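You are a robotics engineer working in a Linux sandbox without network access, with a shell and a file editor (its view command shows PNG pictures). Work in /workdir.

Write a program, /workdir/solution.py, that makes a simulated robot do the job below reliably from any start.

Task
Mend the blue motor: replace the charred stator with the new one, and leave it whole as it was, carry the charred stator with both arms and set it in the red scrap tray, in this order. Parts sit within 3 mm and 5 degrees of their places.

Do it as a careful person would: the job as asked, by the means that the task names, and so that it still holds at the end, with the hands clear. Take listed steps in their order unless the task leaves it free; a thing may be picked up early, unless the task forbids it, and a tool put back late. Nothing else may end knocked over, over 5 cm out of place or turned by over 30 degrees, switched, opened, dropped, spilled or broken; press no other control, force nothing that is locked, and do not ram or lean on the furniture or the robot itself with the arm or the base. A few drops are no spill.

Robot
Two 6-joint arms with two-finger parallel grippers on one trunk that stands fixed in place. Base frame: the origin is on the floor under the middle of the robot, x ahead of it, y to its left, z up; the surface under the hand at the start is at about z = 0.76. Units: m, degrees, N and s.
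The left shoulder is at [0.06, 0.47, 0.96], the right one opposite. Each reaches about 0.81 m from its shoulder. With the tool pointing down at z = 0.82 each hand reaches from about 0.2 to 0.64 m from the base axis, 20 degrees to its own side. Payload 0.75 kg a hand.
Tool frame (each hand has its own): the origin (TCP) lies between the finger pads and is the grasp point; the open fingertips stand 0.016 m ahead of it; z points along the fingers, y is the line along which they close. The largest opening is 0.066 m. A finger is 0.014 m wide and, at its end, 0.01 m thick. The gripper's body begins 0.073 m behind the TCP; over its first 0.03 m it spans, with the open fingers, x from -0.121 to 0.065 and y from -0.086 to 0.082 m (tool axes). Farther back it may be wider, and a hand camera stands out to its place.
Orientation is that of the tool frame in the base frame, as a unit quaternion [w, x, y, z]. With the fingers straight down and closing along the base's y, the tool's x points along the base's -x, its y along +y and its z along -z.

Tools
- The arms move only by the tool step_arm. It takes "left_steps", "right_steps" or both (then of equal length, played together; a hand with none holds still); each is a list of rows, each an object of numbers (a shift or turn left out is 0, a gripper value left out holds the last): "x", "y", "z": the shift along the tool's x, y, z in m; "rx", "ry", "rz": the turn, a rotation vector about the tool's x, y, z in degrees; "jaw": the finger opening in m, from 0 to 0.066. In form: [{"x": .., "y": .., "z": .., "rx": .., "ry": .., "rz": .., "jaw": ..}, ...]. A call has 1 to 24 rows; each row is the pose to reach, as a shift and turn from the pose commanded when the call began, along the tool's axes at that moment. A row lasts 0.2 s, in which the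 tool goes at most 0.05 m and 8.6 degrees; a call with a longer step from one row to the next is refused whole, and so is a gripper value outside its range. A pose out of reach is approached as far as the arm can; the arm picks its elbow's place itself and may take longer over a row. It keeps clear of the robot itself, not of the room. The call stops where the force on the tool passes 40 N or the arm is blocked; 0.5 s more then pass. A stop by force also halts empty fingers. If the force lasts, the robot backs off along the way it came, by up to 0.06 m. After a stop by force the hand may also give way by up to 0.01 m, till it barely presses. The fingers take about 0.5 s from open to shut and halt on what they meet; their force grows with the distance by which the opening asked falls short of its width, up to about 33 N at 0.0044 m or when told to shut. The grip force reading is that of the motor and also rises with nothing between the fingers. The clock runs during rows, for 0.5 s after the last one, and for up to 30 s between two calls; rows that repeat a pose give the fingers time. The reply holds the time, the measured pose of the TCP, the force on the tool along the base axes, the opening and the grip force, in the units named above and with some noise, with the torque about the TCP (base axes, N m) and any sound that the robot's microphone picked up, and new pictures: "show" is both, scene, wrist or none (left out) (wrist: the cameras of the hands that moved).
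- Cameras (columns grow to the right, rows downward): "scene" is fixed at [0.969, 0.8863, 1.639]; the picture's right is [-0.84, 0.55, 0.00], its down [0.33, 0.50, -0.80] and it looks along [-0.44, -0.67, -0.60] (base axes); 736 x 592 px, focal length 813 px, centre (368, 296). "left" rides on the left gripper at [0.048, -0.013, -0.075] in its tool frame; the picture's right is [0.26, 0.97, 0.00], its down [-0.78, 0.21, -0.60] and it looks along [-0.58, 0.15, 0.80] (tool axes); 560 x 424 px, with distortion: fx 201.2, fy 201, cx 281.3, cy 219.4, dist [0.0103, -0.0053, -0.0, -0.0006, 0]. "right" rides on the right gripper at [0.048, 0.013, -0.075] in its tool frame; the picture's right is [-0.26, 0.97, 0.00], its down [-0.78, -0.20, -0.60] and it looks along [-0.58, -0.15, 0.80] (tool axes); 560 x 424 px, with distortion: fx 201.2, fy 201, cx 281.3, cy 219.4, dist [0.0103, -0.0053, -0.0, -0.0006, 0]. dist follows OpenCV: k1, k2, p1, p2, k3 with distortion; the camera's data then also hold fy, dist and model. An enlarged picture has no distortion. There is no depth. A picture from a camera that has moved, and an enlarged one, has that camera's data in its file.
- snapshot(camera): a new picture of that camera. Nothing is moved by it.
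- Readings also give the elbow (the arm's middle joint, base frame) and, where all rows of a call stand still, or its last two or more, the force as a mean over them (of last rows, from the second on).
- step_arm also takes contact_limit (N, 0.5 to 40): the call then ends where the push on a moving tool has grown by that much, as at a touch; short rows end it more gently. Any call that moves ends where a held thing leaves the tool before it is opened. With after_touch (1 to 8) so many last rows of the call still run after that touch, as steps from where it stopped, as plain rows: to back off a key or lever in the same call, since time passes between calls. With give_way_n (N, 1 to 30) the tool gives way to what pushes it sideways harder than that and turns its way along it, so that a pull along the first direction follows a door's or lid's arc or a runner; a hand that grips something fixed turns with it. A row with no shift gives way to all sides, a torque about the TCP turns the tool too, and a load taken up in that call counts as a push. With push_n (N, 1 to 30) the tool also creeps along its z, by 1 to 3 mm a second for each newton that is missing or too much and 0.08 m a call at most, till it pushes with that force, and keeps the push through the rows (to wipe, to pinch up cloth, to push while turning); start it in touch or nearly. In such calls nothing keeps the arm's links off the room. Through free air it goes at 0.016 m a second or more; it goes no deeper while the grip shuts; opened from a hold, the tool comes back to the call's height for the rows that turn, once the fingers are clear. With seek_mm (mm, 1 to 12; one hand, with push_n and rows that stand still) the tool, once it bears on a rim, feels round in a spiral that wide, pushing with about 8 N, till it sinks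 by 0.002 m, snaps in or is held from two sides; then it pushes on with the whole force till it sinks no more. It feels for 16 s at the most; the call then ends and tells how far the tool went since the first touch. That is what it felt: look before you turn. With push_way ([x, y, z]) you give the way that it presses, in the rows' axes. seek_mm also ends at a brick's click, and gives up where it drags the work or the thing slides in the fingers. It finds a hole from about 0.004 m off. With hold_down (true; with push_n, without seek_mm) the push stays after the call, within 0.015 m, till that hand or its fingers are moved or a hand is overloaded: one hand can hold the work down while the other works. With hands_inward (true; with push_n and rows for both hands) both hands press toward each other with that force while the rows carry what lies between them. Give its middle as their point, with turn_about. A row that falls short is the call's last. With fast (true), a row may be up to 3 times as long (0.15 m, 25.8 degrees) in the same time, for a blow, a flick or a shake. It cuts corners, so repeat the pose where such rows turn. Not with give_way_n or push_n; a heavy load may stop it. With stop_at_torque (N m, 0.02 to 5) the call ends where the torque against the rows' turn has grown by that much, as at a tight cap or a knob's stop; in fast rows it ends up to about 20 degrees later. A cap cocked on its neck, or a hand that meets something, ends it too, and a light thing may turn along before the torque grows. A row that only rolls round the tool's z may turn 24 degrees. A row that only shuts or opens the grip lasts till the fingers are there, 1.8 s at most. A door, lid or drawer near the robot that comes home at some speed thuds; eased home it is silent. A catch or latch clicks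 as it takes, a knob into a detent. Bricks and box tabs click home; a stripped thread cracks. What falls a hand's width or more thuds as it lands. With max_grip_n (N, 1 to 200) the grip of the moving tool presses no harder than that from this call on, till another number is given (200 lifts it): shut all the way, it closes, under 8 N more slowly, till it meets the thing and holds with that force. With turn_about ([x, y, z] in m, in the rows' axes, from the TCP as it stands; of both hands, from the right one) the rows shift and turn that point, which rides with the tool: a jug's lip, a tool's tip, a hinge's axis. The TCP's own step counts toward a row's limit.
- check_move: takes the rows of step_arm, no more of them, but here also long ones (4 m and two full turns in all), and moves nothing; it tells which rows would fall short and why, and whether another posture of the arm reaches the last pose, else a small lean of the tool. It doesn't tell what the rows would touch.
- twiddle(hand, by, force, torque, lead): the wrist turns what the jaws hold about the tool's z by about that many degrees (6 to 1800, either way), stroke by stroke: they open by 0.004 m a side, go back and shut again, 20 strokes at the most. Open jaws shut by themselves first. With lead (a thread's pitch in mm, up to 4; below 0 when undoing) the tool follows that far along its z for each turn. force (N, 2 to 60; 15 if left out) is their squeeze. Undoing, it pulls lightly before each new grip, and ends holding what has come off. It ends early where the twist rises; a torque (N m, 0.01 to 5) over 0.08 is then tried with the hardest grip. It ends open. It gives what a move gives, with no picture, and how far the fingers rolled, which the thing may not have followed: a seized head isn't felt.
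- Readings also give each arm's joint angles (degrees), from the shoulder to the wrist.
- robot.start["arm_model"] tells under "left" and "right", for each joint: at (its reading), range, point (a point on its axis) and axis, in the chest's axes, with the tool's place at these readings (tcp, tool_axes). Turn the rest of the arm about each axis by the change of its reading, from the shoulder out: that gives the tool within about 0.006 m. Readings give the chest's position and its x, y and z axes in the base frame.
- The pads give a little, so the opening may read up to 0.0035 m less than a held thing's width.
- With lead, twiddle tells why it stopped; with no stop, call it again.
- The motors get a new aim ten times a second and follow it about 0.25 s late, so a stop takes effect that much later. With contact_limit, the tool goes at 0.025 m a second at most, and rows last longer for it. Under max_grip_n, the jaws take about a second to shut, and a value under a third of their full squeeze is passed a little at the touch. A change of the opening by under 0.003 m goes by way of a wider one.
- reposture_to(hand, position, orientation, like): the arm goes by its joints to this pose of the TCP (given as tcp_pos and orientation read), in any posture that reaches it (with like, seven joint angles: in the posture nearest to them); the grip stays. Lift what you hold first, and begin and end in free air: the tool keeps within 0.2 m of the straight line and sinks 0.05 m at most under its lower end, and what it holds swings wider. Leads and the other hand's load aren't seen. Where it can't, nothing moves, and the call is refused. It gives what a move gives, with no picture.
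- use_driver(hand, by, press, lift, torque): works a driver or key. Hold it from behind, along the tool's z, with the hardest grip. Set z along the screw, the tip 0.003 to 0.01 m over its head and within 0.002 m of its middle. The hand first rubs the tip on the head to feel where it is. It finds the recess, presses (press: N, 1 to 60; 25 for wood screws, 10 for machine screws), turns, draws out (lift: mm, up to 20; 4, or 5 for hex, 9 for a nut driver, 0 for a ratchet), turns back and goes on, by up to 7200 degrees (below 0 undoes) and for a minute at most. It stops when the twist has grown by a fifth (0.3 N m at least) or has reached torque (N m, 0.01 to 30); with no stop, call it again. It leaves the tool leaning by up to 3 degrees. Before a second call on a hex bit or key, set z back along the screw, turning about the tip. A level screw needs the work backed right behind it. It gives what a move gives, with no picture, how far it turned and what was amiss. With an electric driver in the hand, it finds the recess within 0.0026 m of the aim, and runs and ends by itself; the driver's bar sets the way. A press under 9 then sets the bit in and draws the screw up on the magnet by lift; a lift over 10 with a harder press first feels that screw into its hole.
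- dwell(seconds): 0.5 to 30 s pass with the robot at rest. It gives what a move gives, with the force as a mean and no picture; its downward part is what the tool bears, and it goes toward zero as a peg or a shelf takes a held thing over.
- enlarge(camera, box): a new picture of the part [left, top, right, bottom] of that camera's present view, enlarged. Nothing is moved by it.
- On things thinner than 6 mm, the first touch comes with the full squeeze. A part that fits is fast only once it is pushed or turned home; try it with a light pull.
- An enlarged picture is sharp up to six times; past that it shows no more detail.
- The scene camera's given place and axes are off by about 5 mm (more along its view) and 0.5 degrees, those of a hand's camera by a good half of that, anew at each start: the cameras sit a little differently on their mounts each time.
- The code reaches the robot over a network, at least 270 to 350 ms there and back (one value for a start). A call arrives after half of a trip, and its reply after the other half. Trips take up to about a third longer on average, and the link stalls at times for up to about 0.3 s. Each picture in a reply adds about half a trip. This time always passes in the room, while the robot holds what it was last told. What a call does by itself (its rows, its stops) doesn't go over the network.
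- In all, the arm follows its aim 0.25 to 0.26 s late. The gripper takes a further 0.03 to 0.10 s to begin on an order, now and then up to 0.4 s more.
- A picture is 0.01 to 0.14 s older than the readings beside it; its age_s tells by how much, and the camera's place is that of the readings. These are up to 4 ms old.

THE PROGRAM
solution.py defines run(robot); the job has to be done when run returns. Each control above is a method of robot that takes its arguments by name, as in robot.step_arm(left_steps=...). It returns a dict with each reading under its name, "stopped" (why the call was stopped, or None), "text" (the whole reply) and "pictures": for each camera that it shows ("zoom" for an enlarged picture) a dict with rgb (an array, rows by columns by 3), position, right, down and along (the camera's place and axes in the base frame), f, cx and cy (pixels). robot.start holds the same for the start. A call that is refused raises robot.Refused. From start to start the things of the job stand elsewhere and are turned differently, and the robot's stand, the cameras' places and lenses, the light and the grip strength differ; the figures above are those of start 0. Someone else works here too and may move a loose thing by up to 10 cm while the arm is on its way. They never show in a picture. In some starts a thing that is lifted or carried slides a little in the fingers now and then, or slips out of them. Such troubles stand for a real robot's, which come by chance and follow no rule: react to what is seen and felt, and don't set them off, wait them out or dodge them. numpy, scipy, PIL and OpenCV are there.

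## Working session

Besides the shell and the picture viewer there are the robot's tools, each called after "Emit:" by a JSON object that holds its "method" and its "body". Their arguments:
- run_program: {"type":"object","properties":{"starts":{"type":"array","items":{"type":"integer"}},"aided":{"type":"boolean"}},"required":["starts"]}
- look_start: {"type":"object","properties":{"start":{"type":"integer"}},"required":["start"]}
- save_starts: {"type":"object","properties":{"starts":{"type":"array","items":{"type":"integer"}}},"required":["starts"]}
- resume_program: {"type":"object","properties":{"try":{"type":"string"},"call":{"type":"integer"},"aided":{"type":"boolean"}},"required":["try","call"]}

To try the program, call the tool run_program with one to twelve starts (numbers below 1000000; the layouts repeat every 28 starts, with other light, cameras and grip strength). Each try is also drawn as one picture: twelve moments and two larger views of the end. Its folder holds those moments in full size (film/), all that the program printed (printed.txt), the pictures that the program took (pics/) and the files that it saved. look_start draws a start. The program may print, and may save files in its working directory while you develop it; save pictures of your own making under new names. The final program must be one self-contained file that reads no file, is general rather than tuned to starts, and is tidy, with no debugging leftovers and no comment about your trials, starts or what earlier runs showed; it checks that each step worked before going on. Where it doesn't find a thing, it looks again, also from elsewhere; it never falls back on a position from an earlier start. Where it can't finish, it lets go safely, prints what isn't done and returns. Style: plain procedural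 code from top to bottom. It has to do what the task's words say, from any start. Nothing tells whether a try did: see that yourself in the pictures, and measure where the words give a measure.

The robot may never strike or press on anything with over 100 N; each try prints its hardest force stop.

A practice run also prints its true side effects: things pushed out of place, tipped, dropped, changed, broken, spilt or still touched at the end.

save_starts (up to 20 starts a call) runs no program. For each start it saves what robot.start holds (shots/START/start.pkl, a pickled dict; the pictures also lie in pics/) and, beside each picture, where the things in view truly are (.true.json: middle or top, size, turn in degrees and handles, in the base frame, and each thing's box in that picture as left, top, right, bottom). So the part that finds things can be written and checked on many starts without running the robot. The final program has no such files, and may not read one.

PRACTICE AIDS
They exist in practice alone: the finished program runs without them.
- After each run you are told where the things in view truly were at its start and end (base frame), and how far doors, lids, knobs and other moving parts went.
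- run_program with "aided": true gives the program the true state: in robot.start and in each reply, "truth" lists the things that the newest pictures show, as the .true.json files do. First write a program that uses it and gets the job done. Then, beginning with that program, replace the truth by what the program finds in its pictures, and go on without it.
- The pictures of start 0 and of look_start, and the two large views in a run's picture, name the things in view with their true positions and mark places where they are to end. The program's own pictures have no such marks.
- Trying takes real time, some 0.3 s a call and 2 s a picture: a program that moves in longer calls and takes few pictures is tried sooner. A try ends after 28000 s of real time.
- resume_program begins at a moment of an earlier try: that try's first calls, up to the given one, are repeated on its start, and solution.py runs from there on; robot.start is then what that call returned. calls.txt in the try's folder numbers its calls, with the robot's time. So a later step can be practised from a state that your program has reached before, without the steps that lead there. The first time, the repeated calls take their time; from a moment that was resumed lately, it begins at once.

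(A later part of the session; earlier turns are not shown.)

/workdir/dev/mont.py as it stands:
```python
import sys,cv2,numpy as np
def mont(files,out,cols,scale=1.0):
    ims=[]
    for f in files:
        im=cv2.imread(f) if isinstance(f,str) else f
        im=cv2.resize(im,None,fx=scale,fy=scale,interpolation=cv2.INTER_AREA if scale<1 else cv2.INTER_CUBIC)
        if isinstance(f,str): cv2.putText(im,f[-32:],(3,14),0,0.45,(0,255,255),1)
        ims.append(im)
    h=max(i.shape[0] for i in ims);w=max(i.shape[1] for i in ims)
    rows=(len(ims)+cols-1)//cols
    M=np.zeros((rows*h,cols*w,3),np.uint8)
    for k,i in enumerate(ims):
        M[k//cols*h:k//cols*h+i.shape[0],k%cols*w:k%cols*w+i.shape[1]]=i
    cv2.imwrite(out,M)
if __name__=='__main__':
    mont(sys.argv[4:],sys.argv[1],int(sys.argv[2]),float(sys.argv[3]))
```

View /workdir/dev/m1.png

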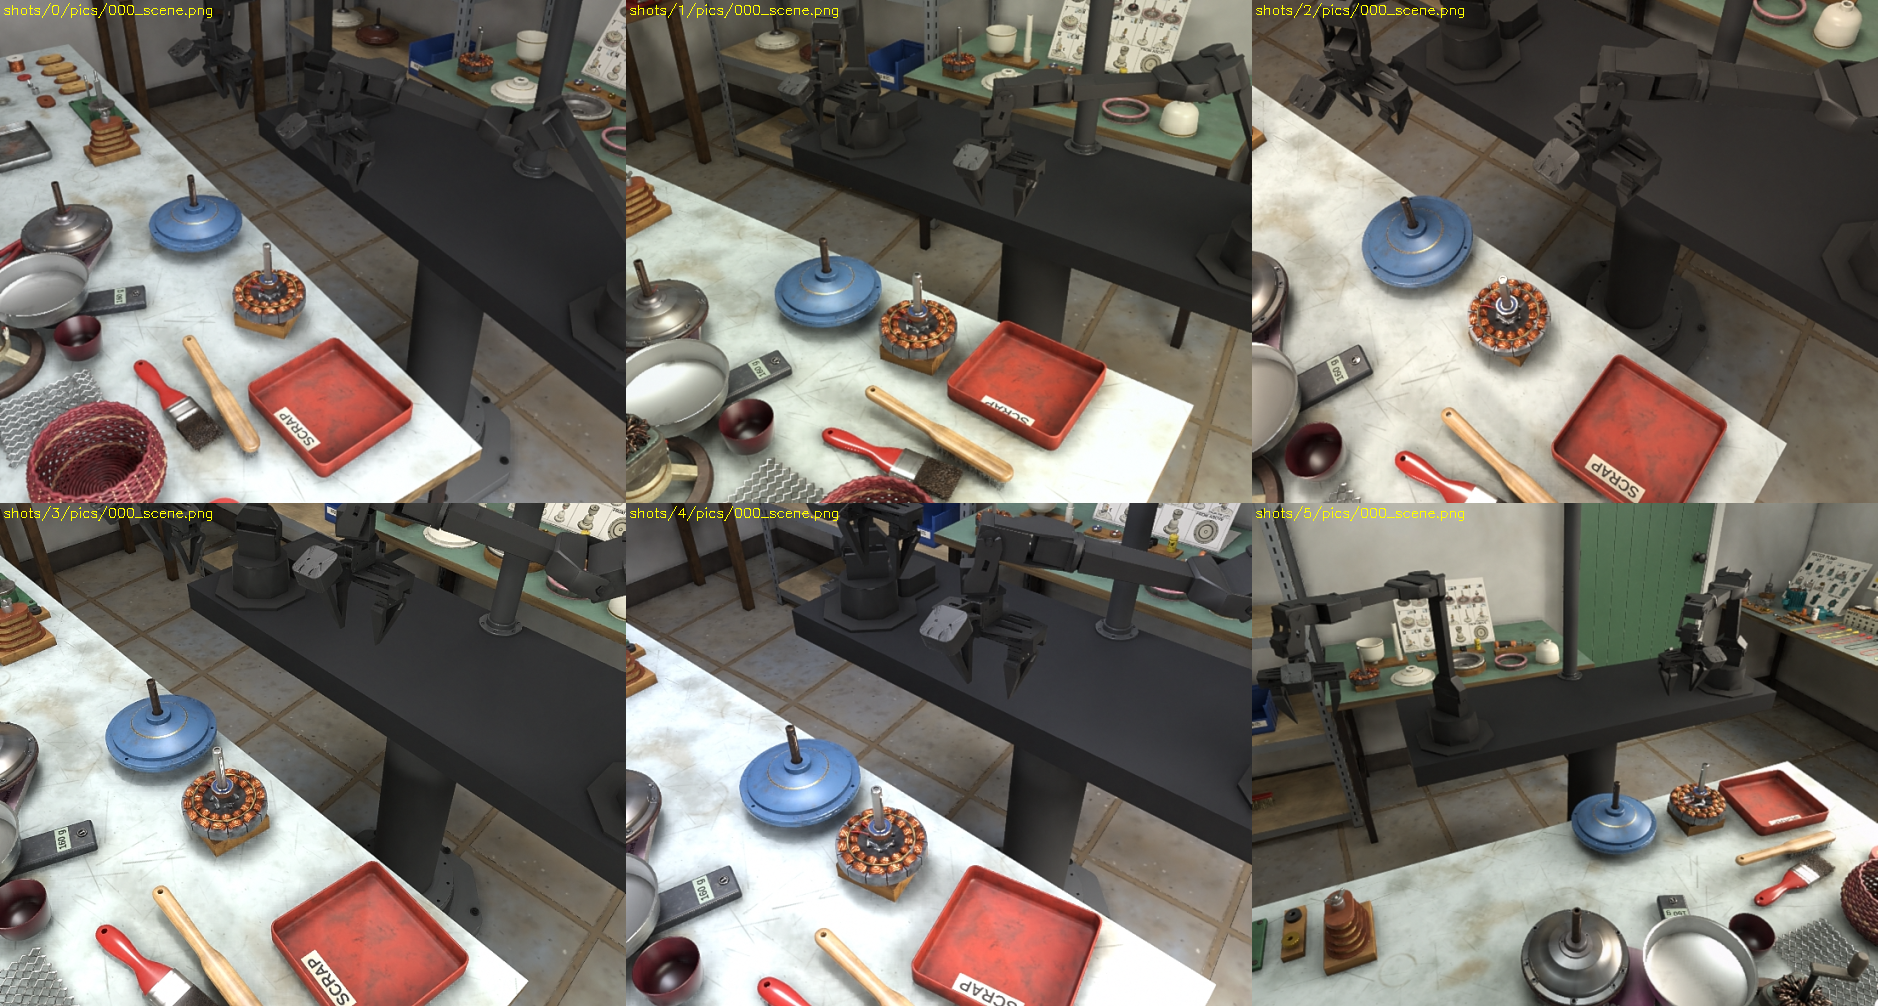

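```bash
cd /workdir; cat > solution.py <<'E'
import numpy as np
def run(robot):
    s=robot.start
    print([m for m in dir(robot) if not m.startswith('_')])
    cam=s['pictures']['scene']
    def proj(p):
        d=np.array(p)-cam['position']
        return cam['cx']+cam['f']*d@cam['right']/(d@cam['along']),cam['cy']+cam['f']*d@cam['down']/(d@cam['along'])
    print(s['truth'])
    tr=s['truth']
    for t in tr:
        if t['name'] in('blue fan top cover','new stator','grey fan top cover'):
            u,v=proj(t['centre'])
            r=robot.enlarge(camera='scene',box=[int(max(0,u-85)),int(v-75),int(u+85),int(min(591,v+61))])
            print(r['text'])
            print({k:(v if k!='rgb' else v.shape) for k,v in r['pictures']['zoom'].items()})
E
```

```text
(no output)
```

Emit:
{"method": "run_program", "body": {"starts": [9], "aided": true}}

```text
start 9: the program ran to its end; ended at 1 s after 2 calls; force stops 0; side effects: none; picture: runs/003_start9/film.png
truly, at the start (base frame, m): blue fan bottom cover middle [0.534, -0.256, 0.778], turned -98.0 degrees; new stator middle [0.578, -0.057, 0.853], turned -91.0 degrees; blue fan top cover middle [0.534, -0.256, 0.818], turned -98.0 degrees; charred stator middle [0.534, -0.256, 0.837], turned -98.0 degrees; scrap top [0.589, 0.173, 0.764], turned -92.0 degrees; stator rest middle [0.578, -0.057, 0.775], turned -91.0 degrees; red scrap tray middle [0.589, 0.173, 0.777], turned -92.0 degrees; wire brush middle [0.735, 0.07, 0.78], turned 87.0 degrees
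truly, at the end (base frame, m): blue fan bottom cover middle [0.534, -0.256, 0.778], turned -98.0 degrees; new stator middle [0.578, -0.057, 0.853], turned -91.0 degrees; blue fan top cover middle [0.534, -0.256, 0.818], turned -98.0 degrees; charred stator middle [0.534, -0.256, 0.837], turned -98.0 degrees; scrap top [0.589, 0.173, 0.764], turned -92.0 degrees; stator rest middle [0.578, -0.057, 0.775], turned -91.0 degrees; red scrap tray middle [0.589, 0.173, 0.777], turned -92.0 degrees; wire brush middle [0.735, 0.07, 0.78], turned 87.0 degrees
['Refused', 'start']
[{'name': 'blue fan bottom cover', 'centre': [0.534, -0.256, 0.778], 'size': [0.196, 0.196, 0.036], 'yaw': -98.0, 'tilt': 0, 'foot_top_z': [0.76, 0.796]}, {'name': 'new stator', 'centre': [0.578, -0.057, 0.853], 'size': [0.135, 0.135, 0.145], 'yaw': -91.0, 'tilt': 0, 'foot_top_z': [0.781, 0.926], 'handles': [[0.578, -0.057, 0.889]]}, {'name': 'blue fan top cover', 'centre': [0.534, -0.256, 0.818], 'size': [0.196, 0.196, 0.044], 'yaw': -98.0, 'tilt': 0, 'foot_top_z': [0.796, 0.84]}, {'name': 'charred stator', 'centre': [0.534, -0.256, 0.837], 'size': [0.135, 0.135, 0.145], 'yaw': -98.0, 'tilt': 0, 'foot_top_z': [0.765, 0.91], 'handles': [[0.534, -0.256, 0.873]]}, {'name': 'scrap', 'top': [0.589, 0.173, 0.764], 'size': [0.194, 0.184], 'yaw': -92.0}, {'name': 'stator rest', 'centre': [0.578, -0.057, 0.775], 'size': [0.1, 0.1, 0.03], 'yaw': -91.0, 'tilt': 0, 'foot_top_z': [0.76, 0.79]}, {'name': 'red scrap tray', 'centre': [0.589, 0.173, 0.777], 'size': [0.2, 0.19, 0.035], 'yaw': -92.0, 'tilt': 0, 'foot_top_z': [0.76, 0.795]}, {'name': 'wire brush', 'centre': [0.735, 0.07, 0.78], 'size': [0.266, 0.03, 0.04], 'yaw': 87.0, 'tilt': 0, 'foot_top_z': [0.76, 0.8], 'handles': [[0.731, -0.006, 0.793]]}]
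4.33 times; it has an f, cx and cy of its own
{'position': array([ 1.2085, -0.0776,  1.3642]), 'right': array([-0.0015,  1.    ,  0.    ]), 'down': array([ 5.392e-01,  8.000e-04, -8.421e-01]), 'along': array([-0.8421, -0.0012, -0.5392]), 'f': 3364.6, 'cx': 281.4, 'cy': -50.4, 'age_s': 0.105, 'rgb': (592, 736, 3)}
4.33 times; it has an f, cx and cy of its own
{'position': array([ 1.2085, -0.0776,  1.3642]), 'right': array([-0.0015,  1.    ,  0.    ]), 'down': array([ 5.392e-01,  8.000e-04, -8.421e-01]), 'along': array([-0.8421, -0.0012, -0.5392]), 'f': 3364.6, 'cx': 1060.7, 'cy': -46.0, 'age_s': 0.092, 'rgb': (592, 736, 3)}
```

```bash
cd /workdir; ls -R runs/003_start9; python3 dev/mont.py dev/m1.png 2 1.3 runs/003_start9/pics/*zoom*.png
```

```text
runs/003_start9:
calls.txt
film
film.png
pics
printed.txt
solution.py

runs/003_start9/film:
00_0s.png
01_0s.png
02_0s.png
03_0s.png
04_0s.png
05_0s.png
06_1s.png
07_1s.png
08_1s.png
09_1s.png
10_1s.png
11_1s.png

runs/003_start9/pics:
000_left.json
000_left.png
000_right.json
000_right.png
000_scene.json
000_scene.png
001_zoom.json
001_zoom.png
002_zoom.json
002_zoom.png
```

View /workdir/dev/m1.png

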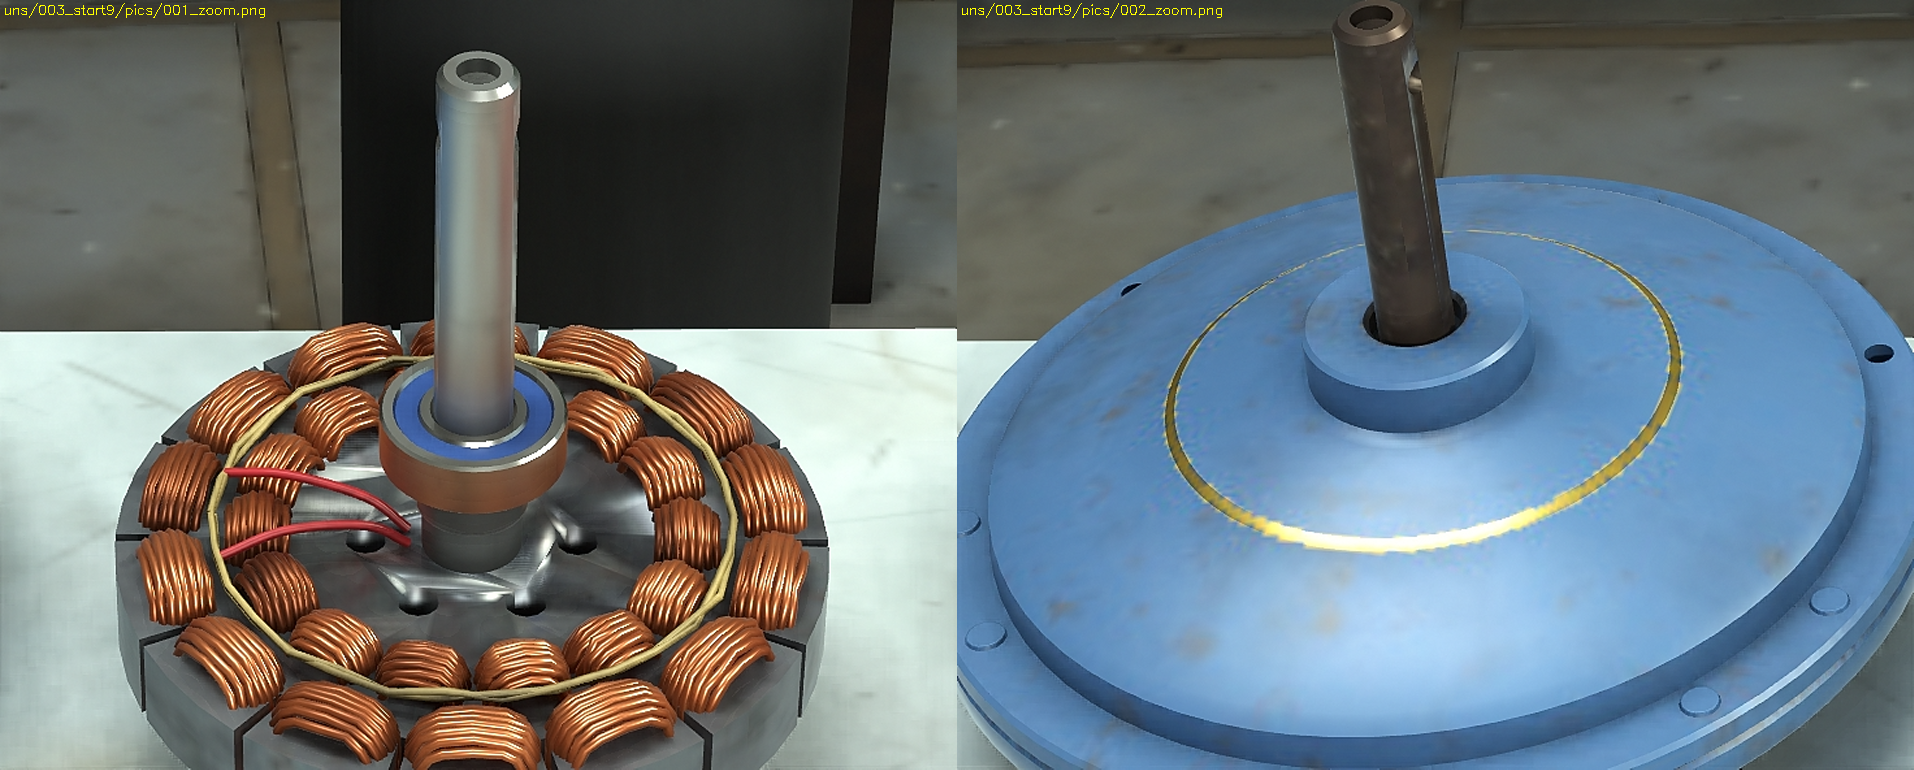

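```bash
cd /workdir; cat > dev/xlib.py <<'E'
import numpy as np, pickle
from scipy.spatial.transform import Rotation as Rot
S={}
LOG=[]
def pose(h):
    r=S['r']; q=r[h+'_orientation']
    return np.array(r[h+'_tcp_pos']),Rot.from_quat([q[1],q[2],q[3],q[0]]).as_matrix()
def note(r,tag=''):
    if 'left_tcp_pos' in r or 'right_tcp_pos' in r: S['r']={**S.get('r',{}),**r}
    if r.get('truth'):
        for t in r['truth']: S.setdefault('T',{})[t['name']]=t
    LOG.append((tag,r))
    return r
def rep(h,tag=''):
    r=S['r'];p,R=pose(h)
    print(f"{tag} t={r['time']} p={p} z={R[:,2].round(3)} y={R[:,1].round(3)} F={r[h+'_wrist_force']} T={r[h+'_wrist_torque']} o={r[h+'_opening']} g={r[h+'_gripper_force']} st={r['stopped']}")
def tr(*names):
    for n in names:
        t=S['T'].get(n)
        if t: print('    ',n,t.get('centre'),'yaw',t.get('yaw'),'tilt',t.get('tilt'),t.get('foot_top_z'),t.get('handles'))
def down(yaw=0,pitch=0):
    R=np.array([[-1,0,0],[0,1,0],[0,0,-1.]])
    return Rot.from_euler('z',yaw,degrees=True).as_matrix()@Rot.from_euler('y',-pitch,degrees=True).as_matrix()@R
def rows_to(h,p,R,step=0.03,ang=7,n=None):
    p0,R0=pose(h)
    if R is None:R=R0
    d=R0.T@(np.array(p)-p0); w=Rot.from_matrix(R0.T@R).as_rotvec(degrees=True)
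    if n is None:n=int(max(1,np.ceil(np.linalg.norm(d)/step),np.ceil(np.linalg.norm(w)/ang)))
    return [dict(zip(('x','y','z','rx','ry','rz'),map(float,np.r_[d,w]*k/n))) for k in range(1,n+1)]
def go(h,p,R=None,step=0.03,jaw=None,fix=0,**kw):
    while True:
        rows=rows_to(h,p,R,step)
        if jaw is not None: rows[0]['jaw']=jaw
        r=note(S['robot'].step_arm(**{h+'_steps':rows[:24]},**kw))
        if len(rows)<=24 or r['stopped']: break
    if fix and not r['stopped']: return go(h,p,R,step,None,fix-1,**kw)
    return r
def rel(h,d,step=0.01,**kw):
    p0,R0=pose(h)
    return go(h,p0+np.array(d),None,step,**kw)
def jaw(h,w,**kw):
    return note(S['robot'].step_arm(**{h+'_steps':[{'jaw':w}]*3},**kw))
def snap(c,tag=''):
    r=note(S['robot'].snapshot(camera=c),tag); S[c]=r['pictures'][c]; return S[c]
def proj(cam,p):
    d=np.array(p)-cam['position']
    return cam['cx']+cam['f']*d@cam['right']/(d@cam['along']),cam['cy']+cam['f']*d@cam['down']/(d@cam['along'])
def zoom(p,half=0.13,tag=''):
    cam=S['scene'];u,v=proj(cam,p);k=cam['f']*half/((np.array(p)-cam['position'])@cam['along'])
    return note(S['robot'].enlarge(camera='scene',box=[int(max(0,u-k)),int(max(0,v-k*.8)),int(min(736,u+k)),int(min(592,v+k*.8))]),tag)
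def begin(robot):
    S['robot']=robot;note(robot.start)
    if 'scene' in robot.start.get('pictures',{}): S['scene']=robot.start['pictures']['scene']
    else: snap('scene')
TOP,BOT,CH,NEW,REST,TRAY='blue fan top cover','blue fan bottom cover','charred stator','new stator','stator rest','red scrap tray'
E
cat > dev/x1.py <<'E'
def run(robot):
    begin(robot)
    h='right'
    c=np.array(S['T'][TOP]['centre'])
    r=go(h,[c[0],c[1],0.96],down(0));rep(h,'above');print(r['text'])
    go(h,[c[0],c[1],0.96],down(0));rep(h,'above');snap(h)
    zoom([c[0],c[1],0.92])
    go(h,[c[0],c[1],0.90],down(0),step=0.01,fix=1);rep(h,'mid');snap(h)
    go(h,[c[0],c[1],0.86],down(0),step=0.01,fix=1);rep(h,'low');snap(h)
    zoom([c[0],c[1],0.86],0.08)
    r=go(h,[c[0],c[1],0.835],down(0),step=0.005,contact_limit=6);rep(h,'touch');print(r['text']);snap(h)
    zoom([c[0],c[1],0.86],0.08)
    jaw(h,0.0);rep(h,'grip');snap(h);tr(TOP,BOT,CH)
    zoom([c[0],c[1],0.86],0.08)
    for k in range(4):
        r=rel(h,[0,0,0.02],step=0.005);rep(h,'up');zoom([c[0],c[1],0.84]);tr(TOP,BOT,CH)
    r=rel(h,[0,0,0.07],step=0.005);rep(h,'up');snap('scene');snap(h);zoom([c[0],c[1],0.82]);tr(TOP,BOT,CH)
E
cat dev/xlib.py dev/x1.py > solution.py
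```

```text
(no output)
```

Emit:
{"method": "run_program", "body": {"starts": [9], "aided": true}}

```text
start 9: the program ran to its end; ended at 32 s after 29 calls; force stops 0; side effects: mf burnt is still touched; picture: runs/004_start9/film.png
truly, at the start (base frame, m): blue fan bottom cover middle [0.534, -0.256, 0.778], turned -98.0 degrees; new stator middle [0.578, -0.057, 0.853], turned -91.0 degrees; blue fan top cover middle [0.534, -0.256, 0.818], turned -98.0 degrees; charred stator middle [0.534, -0.256, 0.837], turned -98.0 degrees; scrap top [0.589, 0.173, 0.764], turned -92.0 degrees; stator rest middle [0.578, -0.057, 0.775], turned -91.0 degrees; red scrap tray middle [0.589, 0.173, 0.777], turned -92.0 degrees; wire brush middle [0.735, 0.07, 0.78], turned 87.0 degrees
truly, at the end (base frame, m): blue fan bottom cover middle [0.511, -0.27, 0.841], turned -105.0 degrees; new stator middle [0.578, -0.057, 0.853], turned -91.0 degrees; blue fan top cover middle [0.514, -0.266, 0.881], turned -105.0 degrees; charred stator middle [0.515, -0.263, 0.901], turned -103.0 degrees; scrap top [0.589, 0.173, 0.764], turned -92.0 degrees; stator rest middle [0.578, -0.057, 0.775], turned -91.0 degrees; tare key middle [0.754, -0.242, 0.781], slid to -0.0 (shut 0.0, open 0.002); red scrap tray middle [0.589, 0.173, 0.777], turned -92.0 degrees; wire scale middle [0.844, -0.275, 0.777], turned 70.0 degrees; grey fan top cover middle [0.808, -0.478, 0.833], turned 130.0 degrees; grey fan bottom cover middle [0.808, -0.478, 0.794], turned 130.0 degrees; notebook middle [0.84, -0.441, 0.768], turned 50.0 degrees; fan canopy middle [0.885, -0.167, 0.785], turned 90.0 degrees; steel scale pan middle [0.91, -0.304, 0.816], turned 90.0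 degrees; wire brush middle [0.735, 0.07, 0.78], turned 87.0 degrees; paint brush middle [0.8, 0.03, 0.768], turned 98.0 degrees
truly, parts that move: tare key slides from 0 (shut) to 2 (open) mm: -0 at the start, -0 to -0 on the way, -0 at the end
1.   ] y=[-0.002  1.     0.002] F=[0.9, 0.0, 1.1] T=[0.64, -0.14, 0.05] o=0.0436 g=31.6 st=None
     blue fan top cover [0.534, -0.256, 0.818] yaw -98.0 tilt 0 [0.796, 0.84] None
     blue fan bottom cover [0.534, -0.256, 0.778] yaw -98.0 tilt 0 [0.76, 0.796] None
     charred stator [0.534, -0.256, 0.837] yaw -98.0 tilt 0 [0.765, 0.91] [[0.534, -0.256, 0.873]]
up t=19.1 p=[ 0.528  -0.2562  0.8473] z=[-0.036 -0.014 -0.999] y=[-0.006  1.    -0.014] F=[-4.3, -1.5, -11.7] T=[0.43, -0.28, 0.06] o=0.043 g=29.8 st=None
     blue fan top cover [0.527, -0.258, 0.818] yaw -104.0 tilt 0 [0.796, 0.84] None
     blue fan bottom cover [0.527, -0.258, 0.778] yaw -104.0 tilt 0 [0.76, 0.796] None
     charred stator [0.527, -0.258, 0.837] yaw -104.0 tilt 0 [0.765, 0.91] [[0.527, -0.258, 0.873]]
up t=21.6 p=[ 0.5279 -0.2535  0.8693] z=[-0.032 -0.012 -0.999] y=[-0.002  1.    -0.012] F=[2.2, 1.0, -3.0] T=[0.19, -0.18, -0.03] o=0.0323 g=0.0 st=None
     blue fan top cover [0.525, -0.259, 0.819] yaw -105.0 tilt 2 [0.793, 0.846] None
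     blue fan bottom cover [0.526, -0.261, 0.779] yaw -105.0 tilt 2 [0.757, 0.802] None
     charred stator [0.525, -0.258, 0.839] yaw -105.0 tilt 3 [0.763, 0.915] [[0.525, -0.256, 0.874]]
up t=23.9 p=[ 0.5238 -0.2577  0.8755] z=[-0.062 -0.024 -0.998] y=[ 0.001  1.    -0.024] F=[-6.5, -2.8, -23.3] T=[0.36, -0.35, -0.05] o=0.0143 g=31.2 st=None
     blue fan top cover [0.519, -0.263, 0.823] yaw -105.0 tilt 4 [0.794, 0.852] None
     blue fan bottom cover [0.518, -0.266, 0.783] yaw -105.0 tilt 4 [0.758, 0.808] None
     charred stator [0.52, -0.261, 0.843] yaw -103.0 tilt 4 [0.766, 0.921] [[0.52, -0.259, 0.879]]
up t=26.2 p=[ 0.5215 -0.2587  0.8847] z=[-0.084 -0.034 -0.996] y=[-0.001  0.999 -0.034] F=[1.6, 0.4, -26.7] T=[0.38, -0.36, -0.02] o=0.0143 g=32.2 st=None
     blue fan top cover [0.516, -0.265, 0.832] yaw -105.0 tilt 5 [0.799, 0.864] None
     blue fan bottom cover [0.514, -0.268, 0.792] yaw -105.0 tilt 5 [0.763, 0.82] None
     charred stator [0.517, -0.263, 0.852] yaw -103.0 tilt 5 [0.772, 0.932] [[0.518, -0.26, 0.887]]
up t=30.5 p=[ 0.521  -0.2592  0.9329] z=[-0.118 -0.05  -0.992] y=[-0.003  0.999 -0.05 ] F=[18.7, 8.8, -28.9] T=[0.4, -0.41, -0.03] o=0.0143 g=31.7 st=None
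     blue fan top cover [0.514, -0.266, 0.881] yaw -105.0 tilt 7 [0.843, 0.919] None
     blue fan bottom cover [0.511, -0.27, 0.841] yaw -105.0 tilt 7 [0.808, 0.875] None
     charred stator [0.515, -0.263, 0.901] yaw -103.0 tilt 7 [0.818, 0.984] [[0.518, -0.26, 0.936]]
```

```bash
cd /workdir; head -c 5000 runs/004_start9/printed.txt; ls runs/004_start9/pics/*.png; python3 dev/mont.py dev/m1.png 3 0.85 $(ls runs/004_start9/pics/*zoom*.png | sed -n '1,5p;9p')
```

```text
above t=2.5 p=[ 0.5301 -0.2565  0.9611] z=[-0.006 -0.004 -1.   ] y=[ 0.004  1.    -0.004] F=[-9.6, -3.9, -1.3] T=[-0.11, 0.05, 0.03] o=0.066 g=0.1 st=None
time: 2.5
left_tcp_pos: [0.345, 0.0725, 0.9809]
left_orientation: [-0.003, 0.003, 1.0, 0.007]
left_wrist_force: [1.4, -3.2, 1.0]
left_wrist_torque: [0.04, 0.14, 0.02]
left_opening: 0.0659
left_gripper_force: 0.0
left_joint angles: [54.4, 27.8, 0.0, 65.4, -0.1, 87.7, 54.1]
left_elbow: [0.1713, 0.3137, 1.1977]
right_tcp_pos: [0.5301, -0.2565, 0.9611]
right_orientation: [-0.003, 0.002, 1.0, -0.002]
right_wrist_force: [-9.6, -3.9, -1.3]
right_wrist_torque: [-0.11, 0.05, 0.03]
right_opening: 0.066
right_gripper_force: 0.1
right_joint angles: [24.5, 34.3, 0.0, 58.3, 0.0, 87.9, 24.6]
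right_elbow: [0.2588, -0.378, 1.1758]
right joints allow a turn about the tool's z of: [150.0, -200.0]
chest position: [-0.0, 0.0001, 0.9601]
chest axes: [[1.0, 0.0, 0.0], [0.0, 1.0, 0.0], [0.0, 0.0, 1.0]]
above t=3.6 p=[ 0.5331 -0.2556  0.9604] z=[-0.002  0.002 -1.   ] y=[-0.006  1.     0.002] F=[-10.0, -3.4, -0.7] T=[-0.13, 0.19, 0.01] o=0.066 g=0.0 st=None
mid t=7.8 p=[ 0.5331 -0.2577  0.8892] z=[-0.012 -0.006 -1.   ] y=[ 0.006  1.    -0.006] F=[8.0, 4.0, 0.3] T=[-0.04, 0.22, -0.02] o=0.066 g=0.1 st=None
low t=10.7 p=[ 0.5332 -0.2558  0.8593] z=[-0.002 -0.002 -1.   ] y=[-0.     1.    -0.002] F=[-3.2, -0.7, 1.8] T=[-0.09, 0.17, 0.01] o=0.066 g=0.1 st=None
touch t=13.7 p=[ 0.5355 -0.2543  0.8437] z=[ 0.002  0.    -1.   ] y=[-0.002  1.    -0.   ] F=[1.7, 0.2, 0.8] T=[0.09, -0.21, 0.02] o=0.066 g=0.0 st=stopped in row 5 (right hand): the force on the tool changed by as much as was asked; the commanded pose now lies on the row's line, as far along as the tool got
time: 13.7
left_tcp_pos: [0.3449, 0.0726, 0.9807]
left_orientation: [-0.003, 0.003, 1.0, 0.007]
left_wrist_force: [1.0, -2.4, 1.0]
left_wrist_torque: [0.08, 0.1, -0.04]
left_opening: 0.0659
left_gripper_force: 0.2
left_joint angles: [54.4, 27.8, 0.0, 65.5, -0.1, 87.6, 54.1]
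left_elbow: [0.1713, 0.3137, 1.1977]
right_tcp_pos: [0.5355, -0.2543, 0.8437]
right_orientation: [0.001, -0.001, 1.0, 0.0]
right_wrist_force: [1.7, 0.2, 0.8]
right_wrist_torque: [0.09, -0.21, 0.02]
right_opening: 0.066
right_gripper_force: 0.0
right_joint angles: [24.4, 40.7, 0.0, 69.9, 0.0, 69.4, 24.3]
right_elbow: [0.2784, -0.3707, 1.1472]
right joints allow a turn about the tool's z of: [150.0, -200.0]
chest position: [-0.0, 0.0001, 0.9601]
chest axes: [[1.0, 0.0, 0.0], [0.0, 1.0, 0.0], [0.0, 0.0, 1.0]]
stopped in row 5 (right hand): the force on the tool changed by as much as was asked; the commanded pose now lies on the row's line, as far along as the tool got
grip t=16.3 p=[ 0.5346 -0.2547  0.8445] z=[-0.002  0.002 -1.   ] y=[-0.002  1.     0.002] F=[0.9, 0.0, 1.1] T=[0.64, -0.14, 0.05] o=0.0436 g=31.6 st=None
     blue fan top cover [0.534, -0.256, 0.818] yaw -98.0 tilt 0 [0.796, 0.84] None
     blue fan bottom cover [0.534, -0.256, 0.778] yaw -98.0 tilt 0 [0.76, 0.796] None
     charred stator [0.534, -0.256, 0.837] yaw -98.0 tilt 0 [0.765, 0.91] [[0.534, -0.256, 0.873]]
up t=19.1 p=[ 0.528  -0.2562  0.8473] z=[-0.036 -0.014 -0.999] y=[-0.006  1.    -0.014] F=[-4.3, -1.5, -11.7] T=[0.43, -0.28, 0.06] o=0.043 g=29.8 st=None
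     blue fan top cover [0.527, -0.258, 0.818] yaw -104.0 tilt 0 [0.796, 0.84] None
     blue fan bottom cover [0.527, -0.258, 0.778] yaw -104.0 tilt 0 [0.76, 0.796] None
     charred stator [0.527, -0.258, 0.837] yaw -104.0 tilt 0 [0.765, 0.91] [[0.527, -0.258, 0.873]]
up t=21.6 p=[ 0.5279 -0.2535  0.8693] z=[-0.032 -0.012 -0.999] y=[-0.002  1.    -0.012] F=[2.2, 1.0, -3.0] T=[0.19, -0.18, -0.03] o=0.0323 g=0.0 st=None
     blue fan top cover [0.525, -0.259, 0.819] yaw -105.0 tilt 2 [0.793, 0.846] None
     blue fan bottom cover [0.526, -0.261, 0.779] yaw -105.0 tilt 2 [0.757, 0.802] None
     charred stator [0.525, -0.258, 0.839] yaw -105.0 tilt 3 [0.763, 0.915] [[0.525, -0.256, 0.874]]
up t=23.9 p=[ 0.5238 -0.2577  0.8755] z=[-0.062 -0.024 -0.998] y=[ 0.001  1.    -0.024] F=[-6.5, -2.8, -23.3] T=[0.36, -0.35, -0.05] o=0.0143 g=31.2 st=None
     blue fan top cover [0.519, -0.263, 0.823] yaw -105.0 tilt 4 [0.794, 0.852] None
     blue fan bottom cover [0.518, -0.266, 0.783] yaw -105.0 tilt 4 [0.758, 0.808] None
     charred stator [0.52, -0.261, 0.843] yaw -103.0 tilt 4 [0.766, 0.921] [[0.52, -0.259, 0.879]]
up t=26.2 p=[ 0.5215 -0.2587  0.8847] z=[-0.084 -0.034 -0.996] y=[-0.001  0.999 -0.034] F=[1.6, 0.4, -26.7] T=[0.38, -0.36, -0.02] o=0.0143 g=32.2 st=None
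     blue fan top cover [0.516, -0.265, 0.832] yaw -105.0 tilt 5 [0.799, 0.864] None
     blue fan bottom cover [0.514, -0.268, 0.792] yaw -105.0 tilt 5 [0.763, 0.82] None
     charred stator [0.517, -0.263, 0.852] yaw -103.0 tilt 5 [0.772, 0.932] [[0.518, -0.26, 0.887]]
up t=30.5 p=[ 0.521  -0.2592  0.9329] z=[-0.118 -0.05  -0.992] y=[-0.003  0.999 -0.05 ] F=[18.7, 8.8, -28.9] T=[0.4, -0.41, -0.03] o=0.0143 g=31.7 st=None
     blue fan top cover [0.514, -0.266, 0.881] yawruns/004_start9/pics/000_left.png
runs/004_start9/pics/000_right.png
runs/004_start9/pics/000_scene.png
runs/004_start9/pics/003_right.png
runs/004_start9/pics/004_zoom.png
runs/004_start9/pics/008_right.png
runs/004_start9/pics/011_right.png
runs/004_start9/pics/012_zoom.png
runs/004_start9/pics/015_right.png
runs/004_start9/pics/016_zoom.png
runs/004_start9/pics/018_right.png
runs/004_start9/pics/019_zoom.png
runs/004_start9/pics/022_zoom.png
runs/004_start9/pics/024_zoom.png
runs/004_start9/pics/026_zoom.png
runs/004_start9/pics/029_zoom.png
runs/004_start9/pics/031_scene.png
runs/004_start9/pics/032_right.png
runs/004_start9/pics/033_zoom.png
```

View /workdir/dev/m1.png

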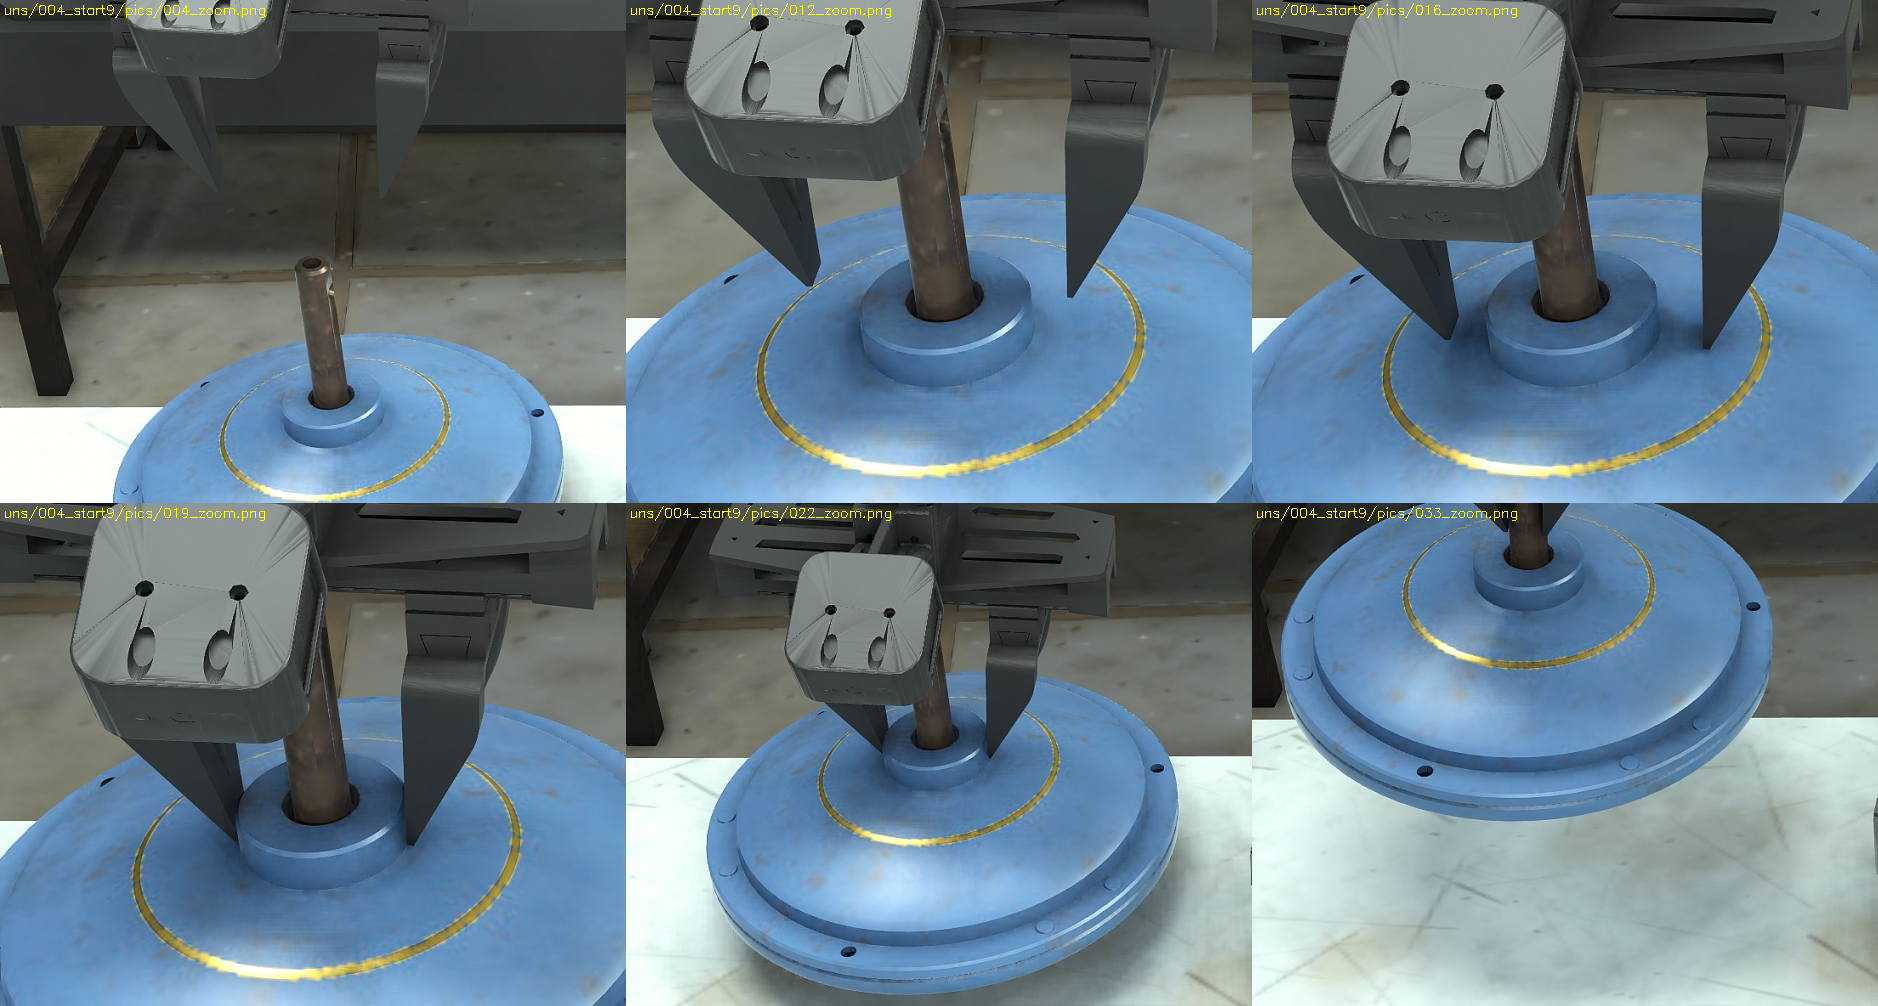

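```bash
cd /workdir; cat > dev/x2.py <<'E'
def run(robot):
    begin(robot)
    h='right'
    c=np.array(S['T'][TOP]['centre'])
    r=go(h,[c[0],c[1],0.96],down(0),fix=1)
    go(h,[c[0],c[1],0.86],down(0),step=0.01,fix=1);rep(h,'low')
    r=go(h,[c[0],c[1],0.835],down(0),step=0.005,contact_limit=8);rep(h,'touch')
    jaw(h,0.0);rep(h,'grip');snap(h);tr(TOP,BOT,CH)
    zoom([c[0],c[1],0.84],0.05)
    for k in range(14):
        r=note(robot.step_arm(right_steps=[{'z':-0.003}]*3));rep(h,'up');
        if k%2: zoom([c[0],c[1],0.84],0.05);tr(TOP,BOT,CH)
        if r['right_opening']<0.038:break
    zoom([c[0],c[1],0.82]);tr(TOP,BOT,CH)
    jaw(h,0.066)
    go(h,[0.4,-0.4,1.05],down(0))
    h='left'
    c=np.array(S['T'][NEW]['centre'])
    yaw=-45
    r=go(h,[c[0],c[1],0.97],down(yaw),fix=1);rep(h,'above');snap(h)
    r=go(h,[c[0],c[1],0.89],down(yaw),step=0.01,fix=1);rep(h,'at');snap(h)
    jaw(h,0.0);rep(h,'grip');snap(h);tr(NEW,REST)
    for k in range(8):
        r=note(robot.step_arm(left_steps=[{'z':-0.006}]*3));rep(h,'up');
    snap('scene');tr(NEW,REST)
    rel(h,[0,0,0.08]);rep(h,'up');snap(h);zoom(S['T'][NEW]['centre']);tr(NEW,REST)
    rel(h,[0,0,-0.01]);rep(h,'dn')
    go('right',[0.45,-0.28,0.84],down(60,70));rep('right','look');snap('right')
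    note(robot.enlarge(camera='right',box=[180,140,400,310]))
E
cat dev/xlib.py dev/x2.py > solution.py
```

```text
(no output)
```

Emit:
{"method": "run_program", "body": {"starts": [10], "aided": true}}

```text
start 10: the program ran to its end; ended at 64 s after 50 calls; force stops 0; side effects: none; picture: runs/005_start10/film.png
truly, at the start (base frame, m): blue fan bottom cover middle [0.551, -0.234, 0.778], turned -95.0 degrees; new stator middle [0.53, 0.024, 0.853], turned -94.0 degrees; blue fan top cover middle [0.551, -0.234, 0.818], turned -95.0 degrees; charred stator middle [0.551, -0.234, 0.837], turned -95.0 degrees; scrap top [0.592, 0.274, 0.764], turned -88.0 degrees; stator rest middle [0.53, 0.024, 0.775], turned -94.0 degrees; red scrap tray middle [0.592, 0.274, 0.777], turned -88.0 degrees
truly, at the end (base frame, m): blue fan bottom cover middle [0.543, -0.241, 0.778], turned -102.0 degrees; new stator middle [0.53, 0.024, 0.853], turned -94.0 degrees; blue fan top cover middle [0.543, -0.241, 0.818], turned -102.0 degrees; charred stator middle [0.543, -0.241, 0.837], turned -102.0 degrees; scrap top [0.592, 0.274, 0.764], turned -88.0 degrees; stator rest middle [0.53, 0.024, 0.775], turned -94.0 degrees; tare key middle [0.754, -0.142, 0.781], slid to -0.0 (shut 0.0, open 0.002); red scrap tray middle [0.592, 0.274, 0.777], turned -88.0 degrees; grey fan top cover middle [0.808, -0.378, 0.833], turned 130.0 degrees; grey fan bottom cover middle [0.808, -0.378, 0.794], turned 130.0 degrees; wire brush middle [0.735, 0.17, 0.78], turned 87.0 degrees; notebook middle [0.84, -0.341, 0.768], turned 50.0 degrees; wire scale middle [0.844, -0.175, 0.777], turned 70.0 degrees; paint brush middle [0.8, 0.13, 0.768], turned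 98.0 degrees
truly, parts that move: tare key slides from 0 (shut) to 2 (open) mm: -0 at the start, -0 to -0 on the way, -0 at the end
 F=[5.9, -6.3, -2.1] T=[0.08, 0.09, -0.03] o=0.0661 g=0.1 st=None
at t=41.9 p=[0.4348 0.0581 0.9957] z=[-0.001  0.006 -1.   ] y=[0.396 0.918 0.005] F=[-2.3, 3.1, 0.2] T=[-0.09, -0.13, 0.03] o=0.0661 g=0.1 st=None
grip t=44.8 p=[0.4358 0.0574 0.9933] z=[-0.001  0.006 -1.   ] y=[0.396 0.918 0.005] F=[1.1, -0.9, 0.0] T=[0.07, 0.15, -0.02] o=0.0003 g=25.9 st=None
     new stator [0.53, 0.024, 0.853] yaw -94.0 tilt 0 [0.781, 0.926] [[0.53, 0.024, 0.889]]
     stator rest [0.53, 0.024, 0.775] yaw -94.0 tilt 0 [0.76, 0.79] None
up t=46.8 p=[0.4343 0.0593 0.9971] z=[-0.004  0.009 -1.   ] y=[0.396 0.918 0.007] F=[-1.5, 1.5, -0.6] T=[-0.12, -0.07, -0.04] o=0.0003 g=25.6 st=None
up t=47.9 p=[0.4343 0.0592 0.9973] z=[-0.004  0.009 -1.   ] y=[0.396 0.918 0.007] F=[-1.4, 1.7, -0.8] T=[-0.12, -0.12, 0.01] o=0.0003 g=25.7 st=None
up t=49.0 p=[0.4335 0.0597 1.0032] z=[ 0.003  0.004 -1.   ] y=[0.396 0.918 0.004] F=[-2.2, 2.6, 0.7] T=[-0.13, -0.08, -0.02] o=0.0003 g=25.7 st=None
up t=50.4 p=[0.4324 0.0614 1.0061] z=[ 0.001  0.006 -1.   ] y=[0.396 0.918 0.006] F=[-1.9, 1.1, 1.5] T=[-0.14, -0.08, -0.02] o=0.0003 g=25.4 st=None
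up t=51.5 p=[0.4324 0.0614 1.0062] z=[ 0.001  0.006 -1.   ] y=[0.396 0.918 0.006] F=[-1.4, 1.0, -0.1] T=[-0.17, -0.04, 0.0] o=0.0003 g=25.4 st=None
up t=53.0 p=[0.4319 0.0619 1.0062] z=[-0.003  0.007 -1.   ] y=[0.396 0.918 0.005] F=[0.7, -1.6, -0.9] T=[-0.18, -0.09, 0.0] o=0.0003 g=26.2 st=None
up t=54.1 p=[0.4319 0.0621 1.0063] z=[-0.002  0.009 -1.   ] y=[0.396 0.918 0.007] F=[0.1, -0.8, -1.1] T=[-0.16, -0.08, -0.01] o=0.0003 g=25.9 st=None
up t=55.1 p=[0.4309 0.0631 1.0068] z=[-0.007  0.014 -1.   ] y=[0.396 0.918 0.01 ] F=[0.5, 0.1, -1.6] T=[-0.14, -0.06, -0.03] o=0.0003 g=25.9 st=None
     new stator [0.53, 0.024, 0.853] yaw -94.0 tilt 0 [0.781, 0.926] [[0.53, 0.024, 0.889]]
     stator rest [0.53, 0.024, 0.775] yaw -94.0 tilt 0 [0.76, 0.79] None
up t=56.9 p=[0.4298 0.0632 1.008 ] z=[-0.01   0.012 -1.   ] y=[0.398 0.918 0.007] F=[0.7, -0.8, -2.6] T=[-0.05, -0.17, 0.02] o=0.0003 g=26.1 st=None
     new stator [0.53, 0.024, 0.853] yaw -94.0 tilt 0 [0.781, 0.926] [[0.53, 0.024, 0.889]]
     stator rest [0.53, 0.024, 0.775] yaw -94.0 tilt 0 [0.76, 0.79] None
dn t=59.3 p=[0.4303 0.0627 0.9969] z=[-0.01   0.012 -1.   ] y=[0.396 0.918 0.007] F=[10.6, -11.8, 2.5] T=[0.12, 0.03, 0.01] o=0.0003 g=26.0 st=None
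look t=62.8 p=[ 0.4496 -0.2779  0.8439] z=[ 0.469  0.813 -0.346] y=[-0.866  0.5    0.   ] F=[-3.6, 0.3, 3.2] T=[-0.13, 0.05, 0.04] o=0.0658 g=0.1 st=None
```

```bash
cd /workdir; grep -v -e 'bottom cover' -e charred runs/005_start10/printed.txt | head -24 | cut -c1-220; python3 dev/mont.py dev/m1.png 3 0.85 $(ls runs/005_start10/pics/*zoom*.png | sed -n '1,5p;$p')
```

```text
low t=7.4 p=[ 0.5506 -0.2341  0.8575] z=[-0.002  0.002 -1.   ] y=[0.    1.    0.002] F=[2.5, 1.0, 1.2] T=[-0.06, 0.19, 0.01] o=0.0661 g=0.0 st=None
touch t=9.6 p=[ 0.5533 -0.2351  0.8454] z=[ 0.008 -0.    -1.   ] y=[0.002 1.    0.   ] F=[0.9, 0.6, -0.6] T=[0.13, -0.19, -0.03] o=0.0661 g=0.1 st=stopped in row 5 (right hand): the force on the tool changed by as much a
grip t=11.2 p=[ 0.5511 -0.2331  0.8457] z=[ 0.  0. -1.] y=[0.004 1.    0.   ] F=[-0.2, 1.0, 0.6] T=[0.56, -0.03, -0.02] o=0.0437 g=33.0 st=None
     blue fan top cover [0.55, -0.234, 0.818] yaw -95.0 tilt 0 [0.796, 0.84] None
up t=13.8 p=[ 0.5508 -0.2332  0.8458] z=[-0.002  0.    -1.   ] y=[ 0.006  1.    -0.   ] F=[-2.8, -1.5, -3.1] T=[0.68, -0.3, -0.05] o=0.0437 g=33.1 st=None
up t=15.3 p=[ 0.5499 -0.2337  0.8457] z=[-0.008 -0.004 -1.   ] y=[ 0.006  1.    -0.004] F=[-1.0, -0.9, -5.3] T=[0.65, -0.24, -0.08] o=0.0437 g=32.7 st=None
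     blue fan top cover [0.549, -0.235, 0.818] yaw -96.0 tilt 0 [0.796, 0.84] None
up t=17.4 p=[ 0.5487 -0.2344  0.846 ] z=[-0.012 -0.006 -1.   ] y=[ 0.008  1.    -0.006] F=[-0.7, 0.7, -7.2] T=[0.58, -0.24, -0.04] o=0.0437 g=33.0 st=None
up t=18.9 p=[ 0.5471 -0.235   0.8469] z=[-0.022 -0.012 -1.   ] y=[-0.002  1.    -0.012] F=[-6.9, -2.7, -7.5] T=[0.55, -0.22, 0.03] o=0.0434 g=31.9 st=None
     blue fan top cover [0.546, -0.237, 0.818] yaw -98.0 tilt 0 [0.796, 0.84] None
up t=20.9 p=[ 0.546  -0.2355  0.8477] z=[-0.028 -0.014 -1.   ] y=[-0.008  1.    -0.014] F=[-7.4, -2.9, -10.1] T=[0.54, -0.18, 0.1] o=0.043 g=31.7 st=None
up t=22.4 p=[ 0.5458 -0.2357  0.848 ] z=[-0.03  -0.016 -0.999] y=[-0.008  1.    -0.016] F=[-0.5, -0.2, -10.2] T=[0.53, -0.17, 0.09] o=0.043 g=30.5 st=None
     blue fan top cover [0.545, -0.238, 0.818] yaw -100.0 tilt 0 [0.796, 0.84] None
up t=24.5 p=[ 0.5447 -0.2364  0.8487] z=[-0.036 -0.022 -0.999] y=[-0.004  1.    -0.022] F=[-5.3, -3.6, -14.2] T=[0.48, -0.17, 0.03] o=0.0429 g=29.6 st=None
up t=26.0 p=[ 0.544  -0.2369  0.8494] z=[-0.04  -0.022 -0.999] y=[-0.     1.    -0.022] F=[-4.3, -2.7, -14.6] T=[0.52, -0.19, 0.04] o=0.0428 g=30.3 st=None
     blue fan top cover [0.543, -0.239, 0.818] yaw -102.0 tilt 0 [0.796, 0.84] None
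up t=28.0 p=[ 0.5439 -0.2368  0.8515] z=[-0.042 -0.024 -0.999] y=[-0.001  1.    -0.024] F=[-4.2, -2.2, -14.7] T=[0.34, -0.13, 0.03] o=0.0426 g=28.8 st=None
up t=30.0 p=[ 0.5483 -0.2349  0.8644] z=[-0.022 -0.012 -1.   ] y=[ 0.004  1.    -0.012] F=[8.5, 4.1, 6.7] T=[0.84, 0.42, 0.04] o=0.0145 g=33.1 st=stopped in row 3 (right hand): the held thing left the tool; the commanded
     blue fan top cover [0.543, -0.239, 0.821] yaw -102.0 tilt 4 [0.791, 0.851] None
     blue fan top cover [0.543, -0.239, 0.821] yaw -102.0 tilt 4 [0.791, 0.851] None
above t=38.8 p=[0.4251 0.0572 0.9993] z=[-0.015  0.021 -1.   ] y=[0.349 0.937 0.015] F=[5.9, -6.3, -2.1] T=[0.08, 0.09, -0.03] o=0.0661 g=0.1 st=None
at t=41.9 p=[0.4348 0.0581 0.9957] z=[-0.001  0.006 -1.   ] y=[0.396 0.918 0.005] F=[-2.3, 3.1, 0.2] T=[-0.09, -0.13, 0.03] o=0.0661 g=0.1 st=None
grip t=44.8 p=[0.4358 0.0574 0.9933] z=[-0.001  0.006 -1.   ] y=[0.396 0.918 0.005] F=[1.1, -0.9, 0.0] T=[0.07, 0.15, -0.02] o=0.0003 g=25.9 st=None
     new stator [0.53, 0.024, 0.853] yaw -94.0 tilt 0 [0.781, 0.926] [[0.53, 0.024, 0.889]]
```

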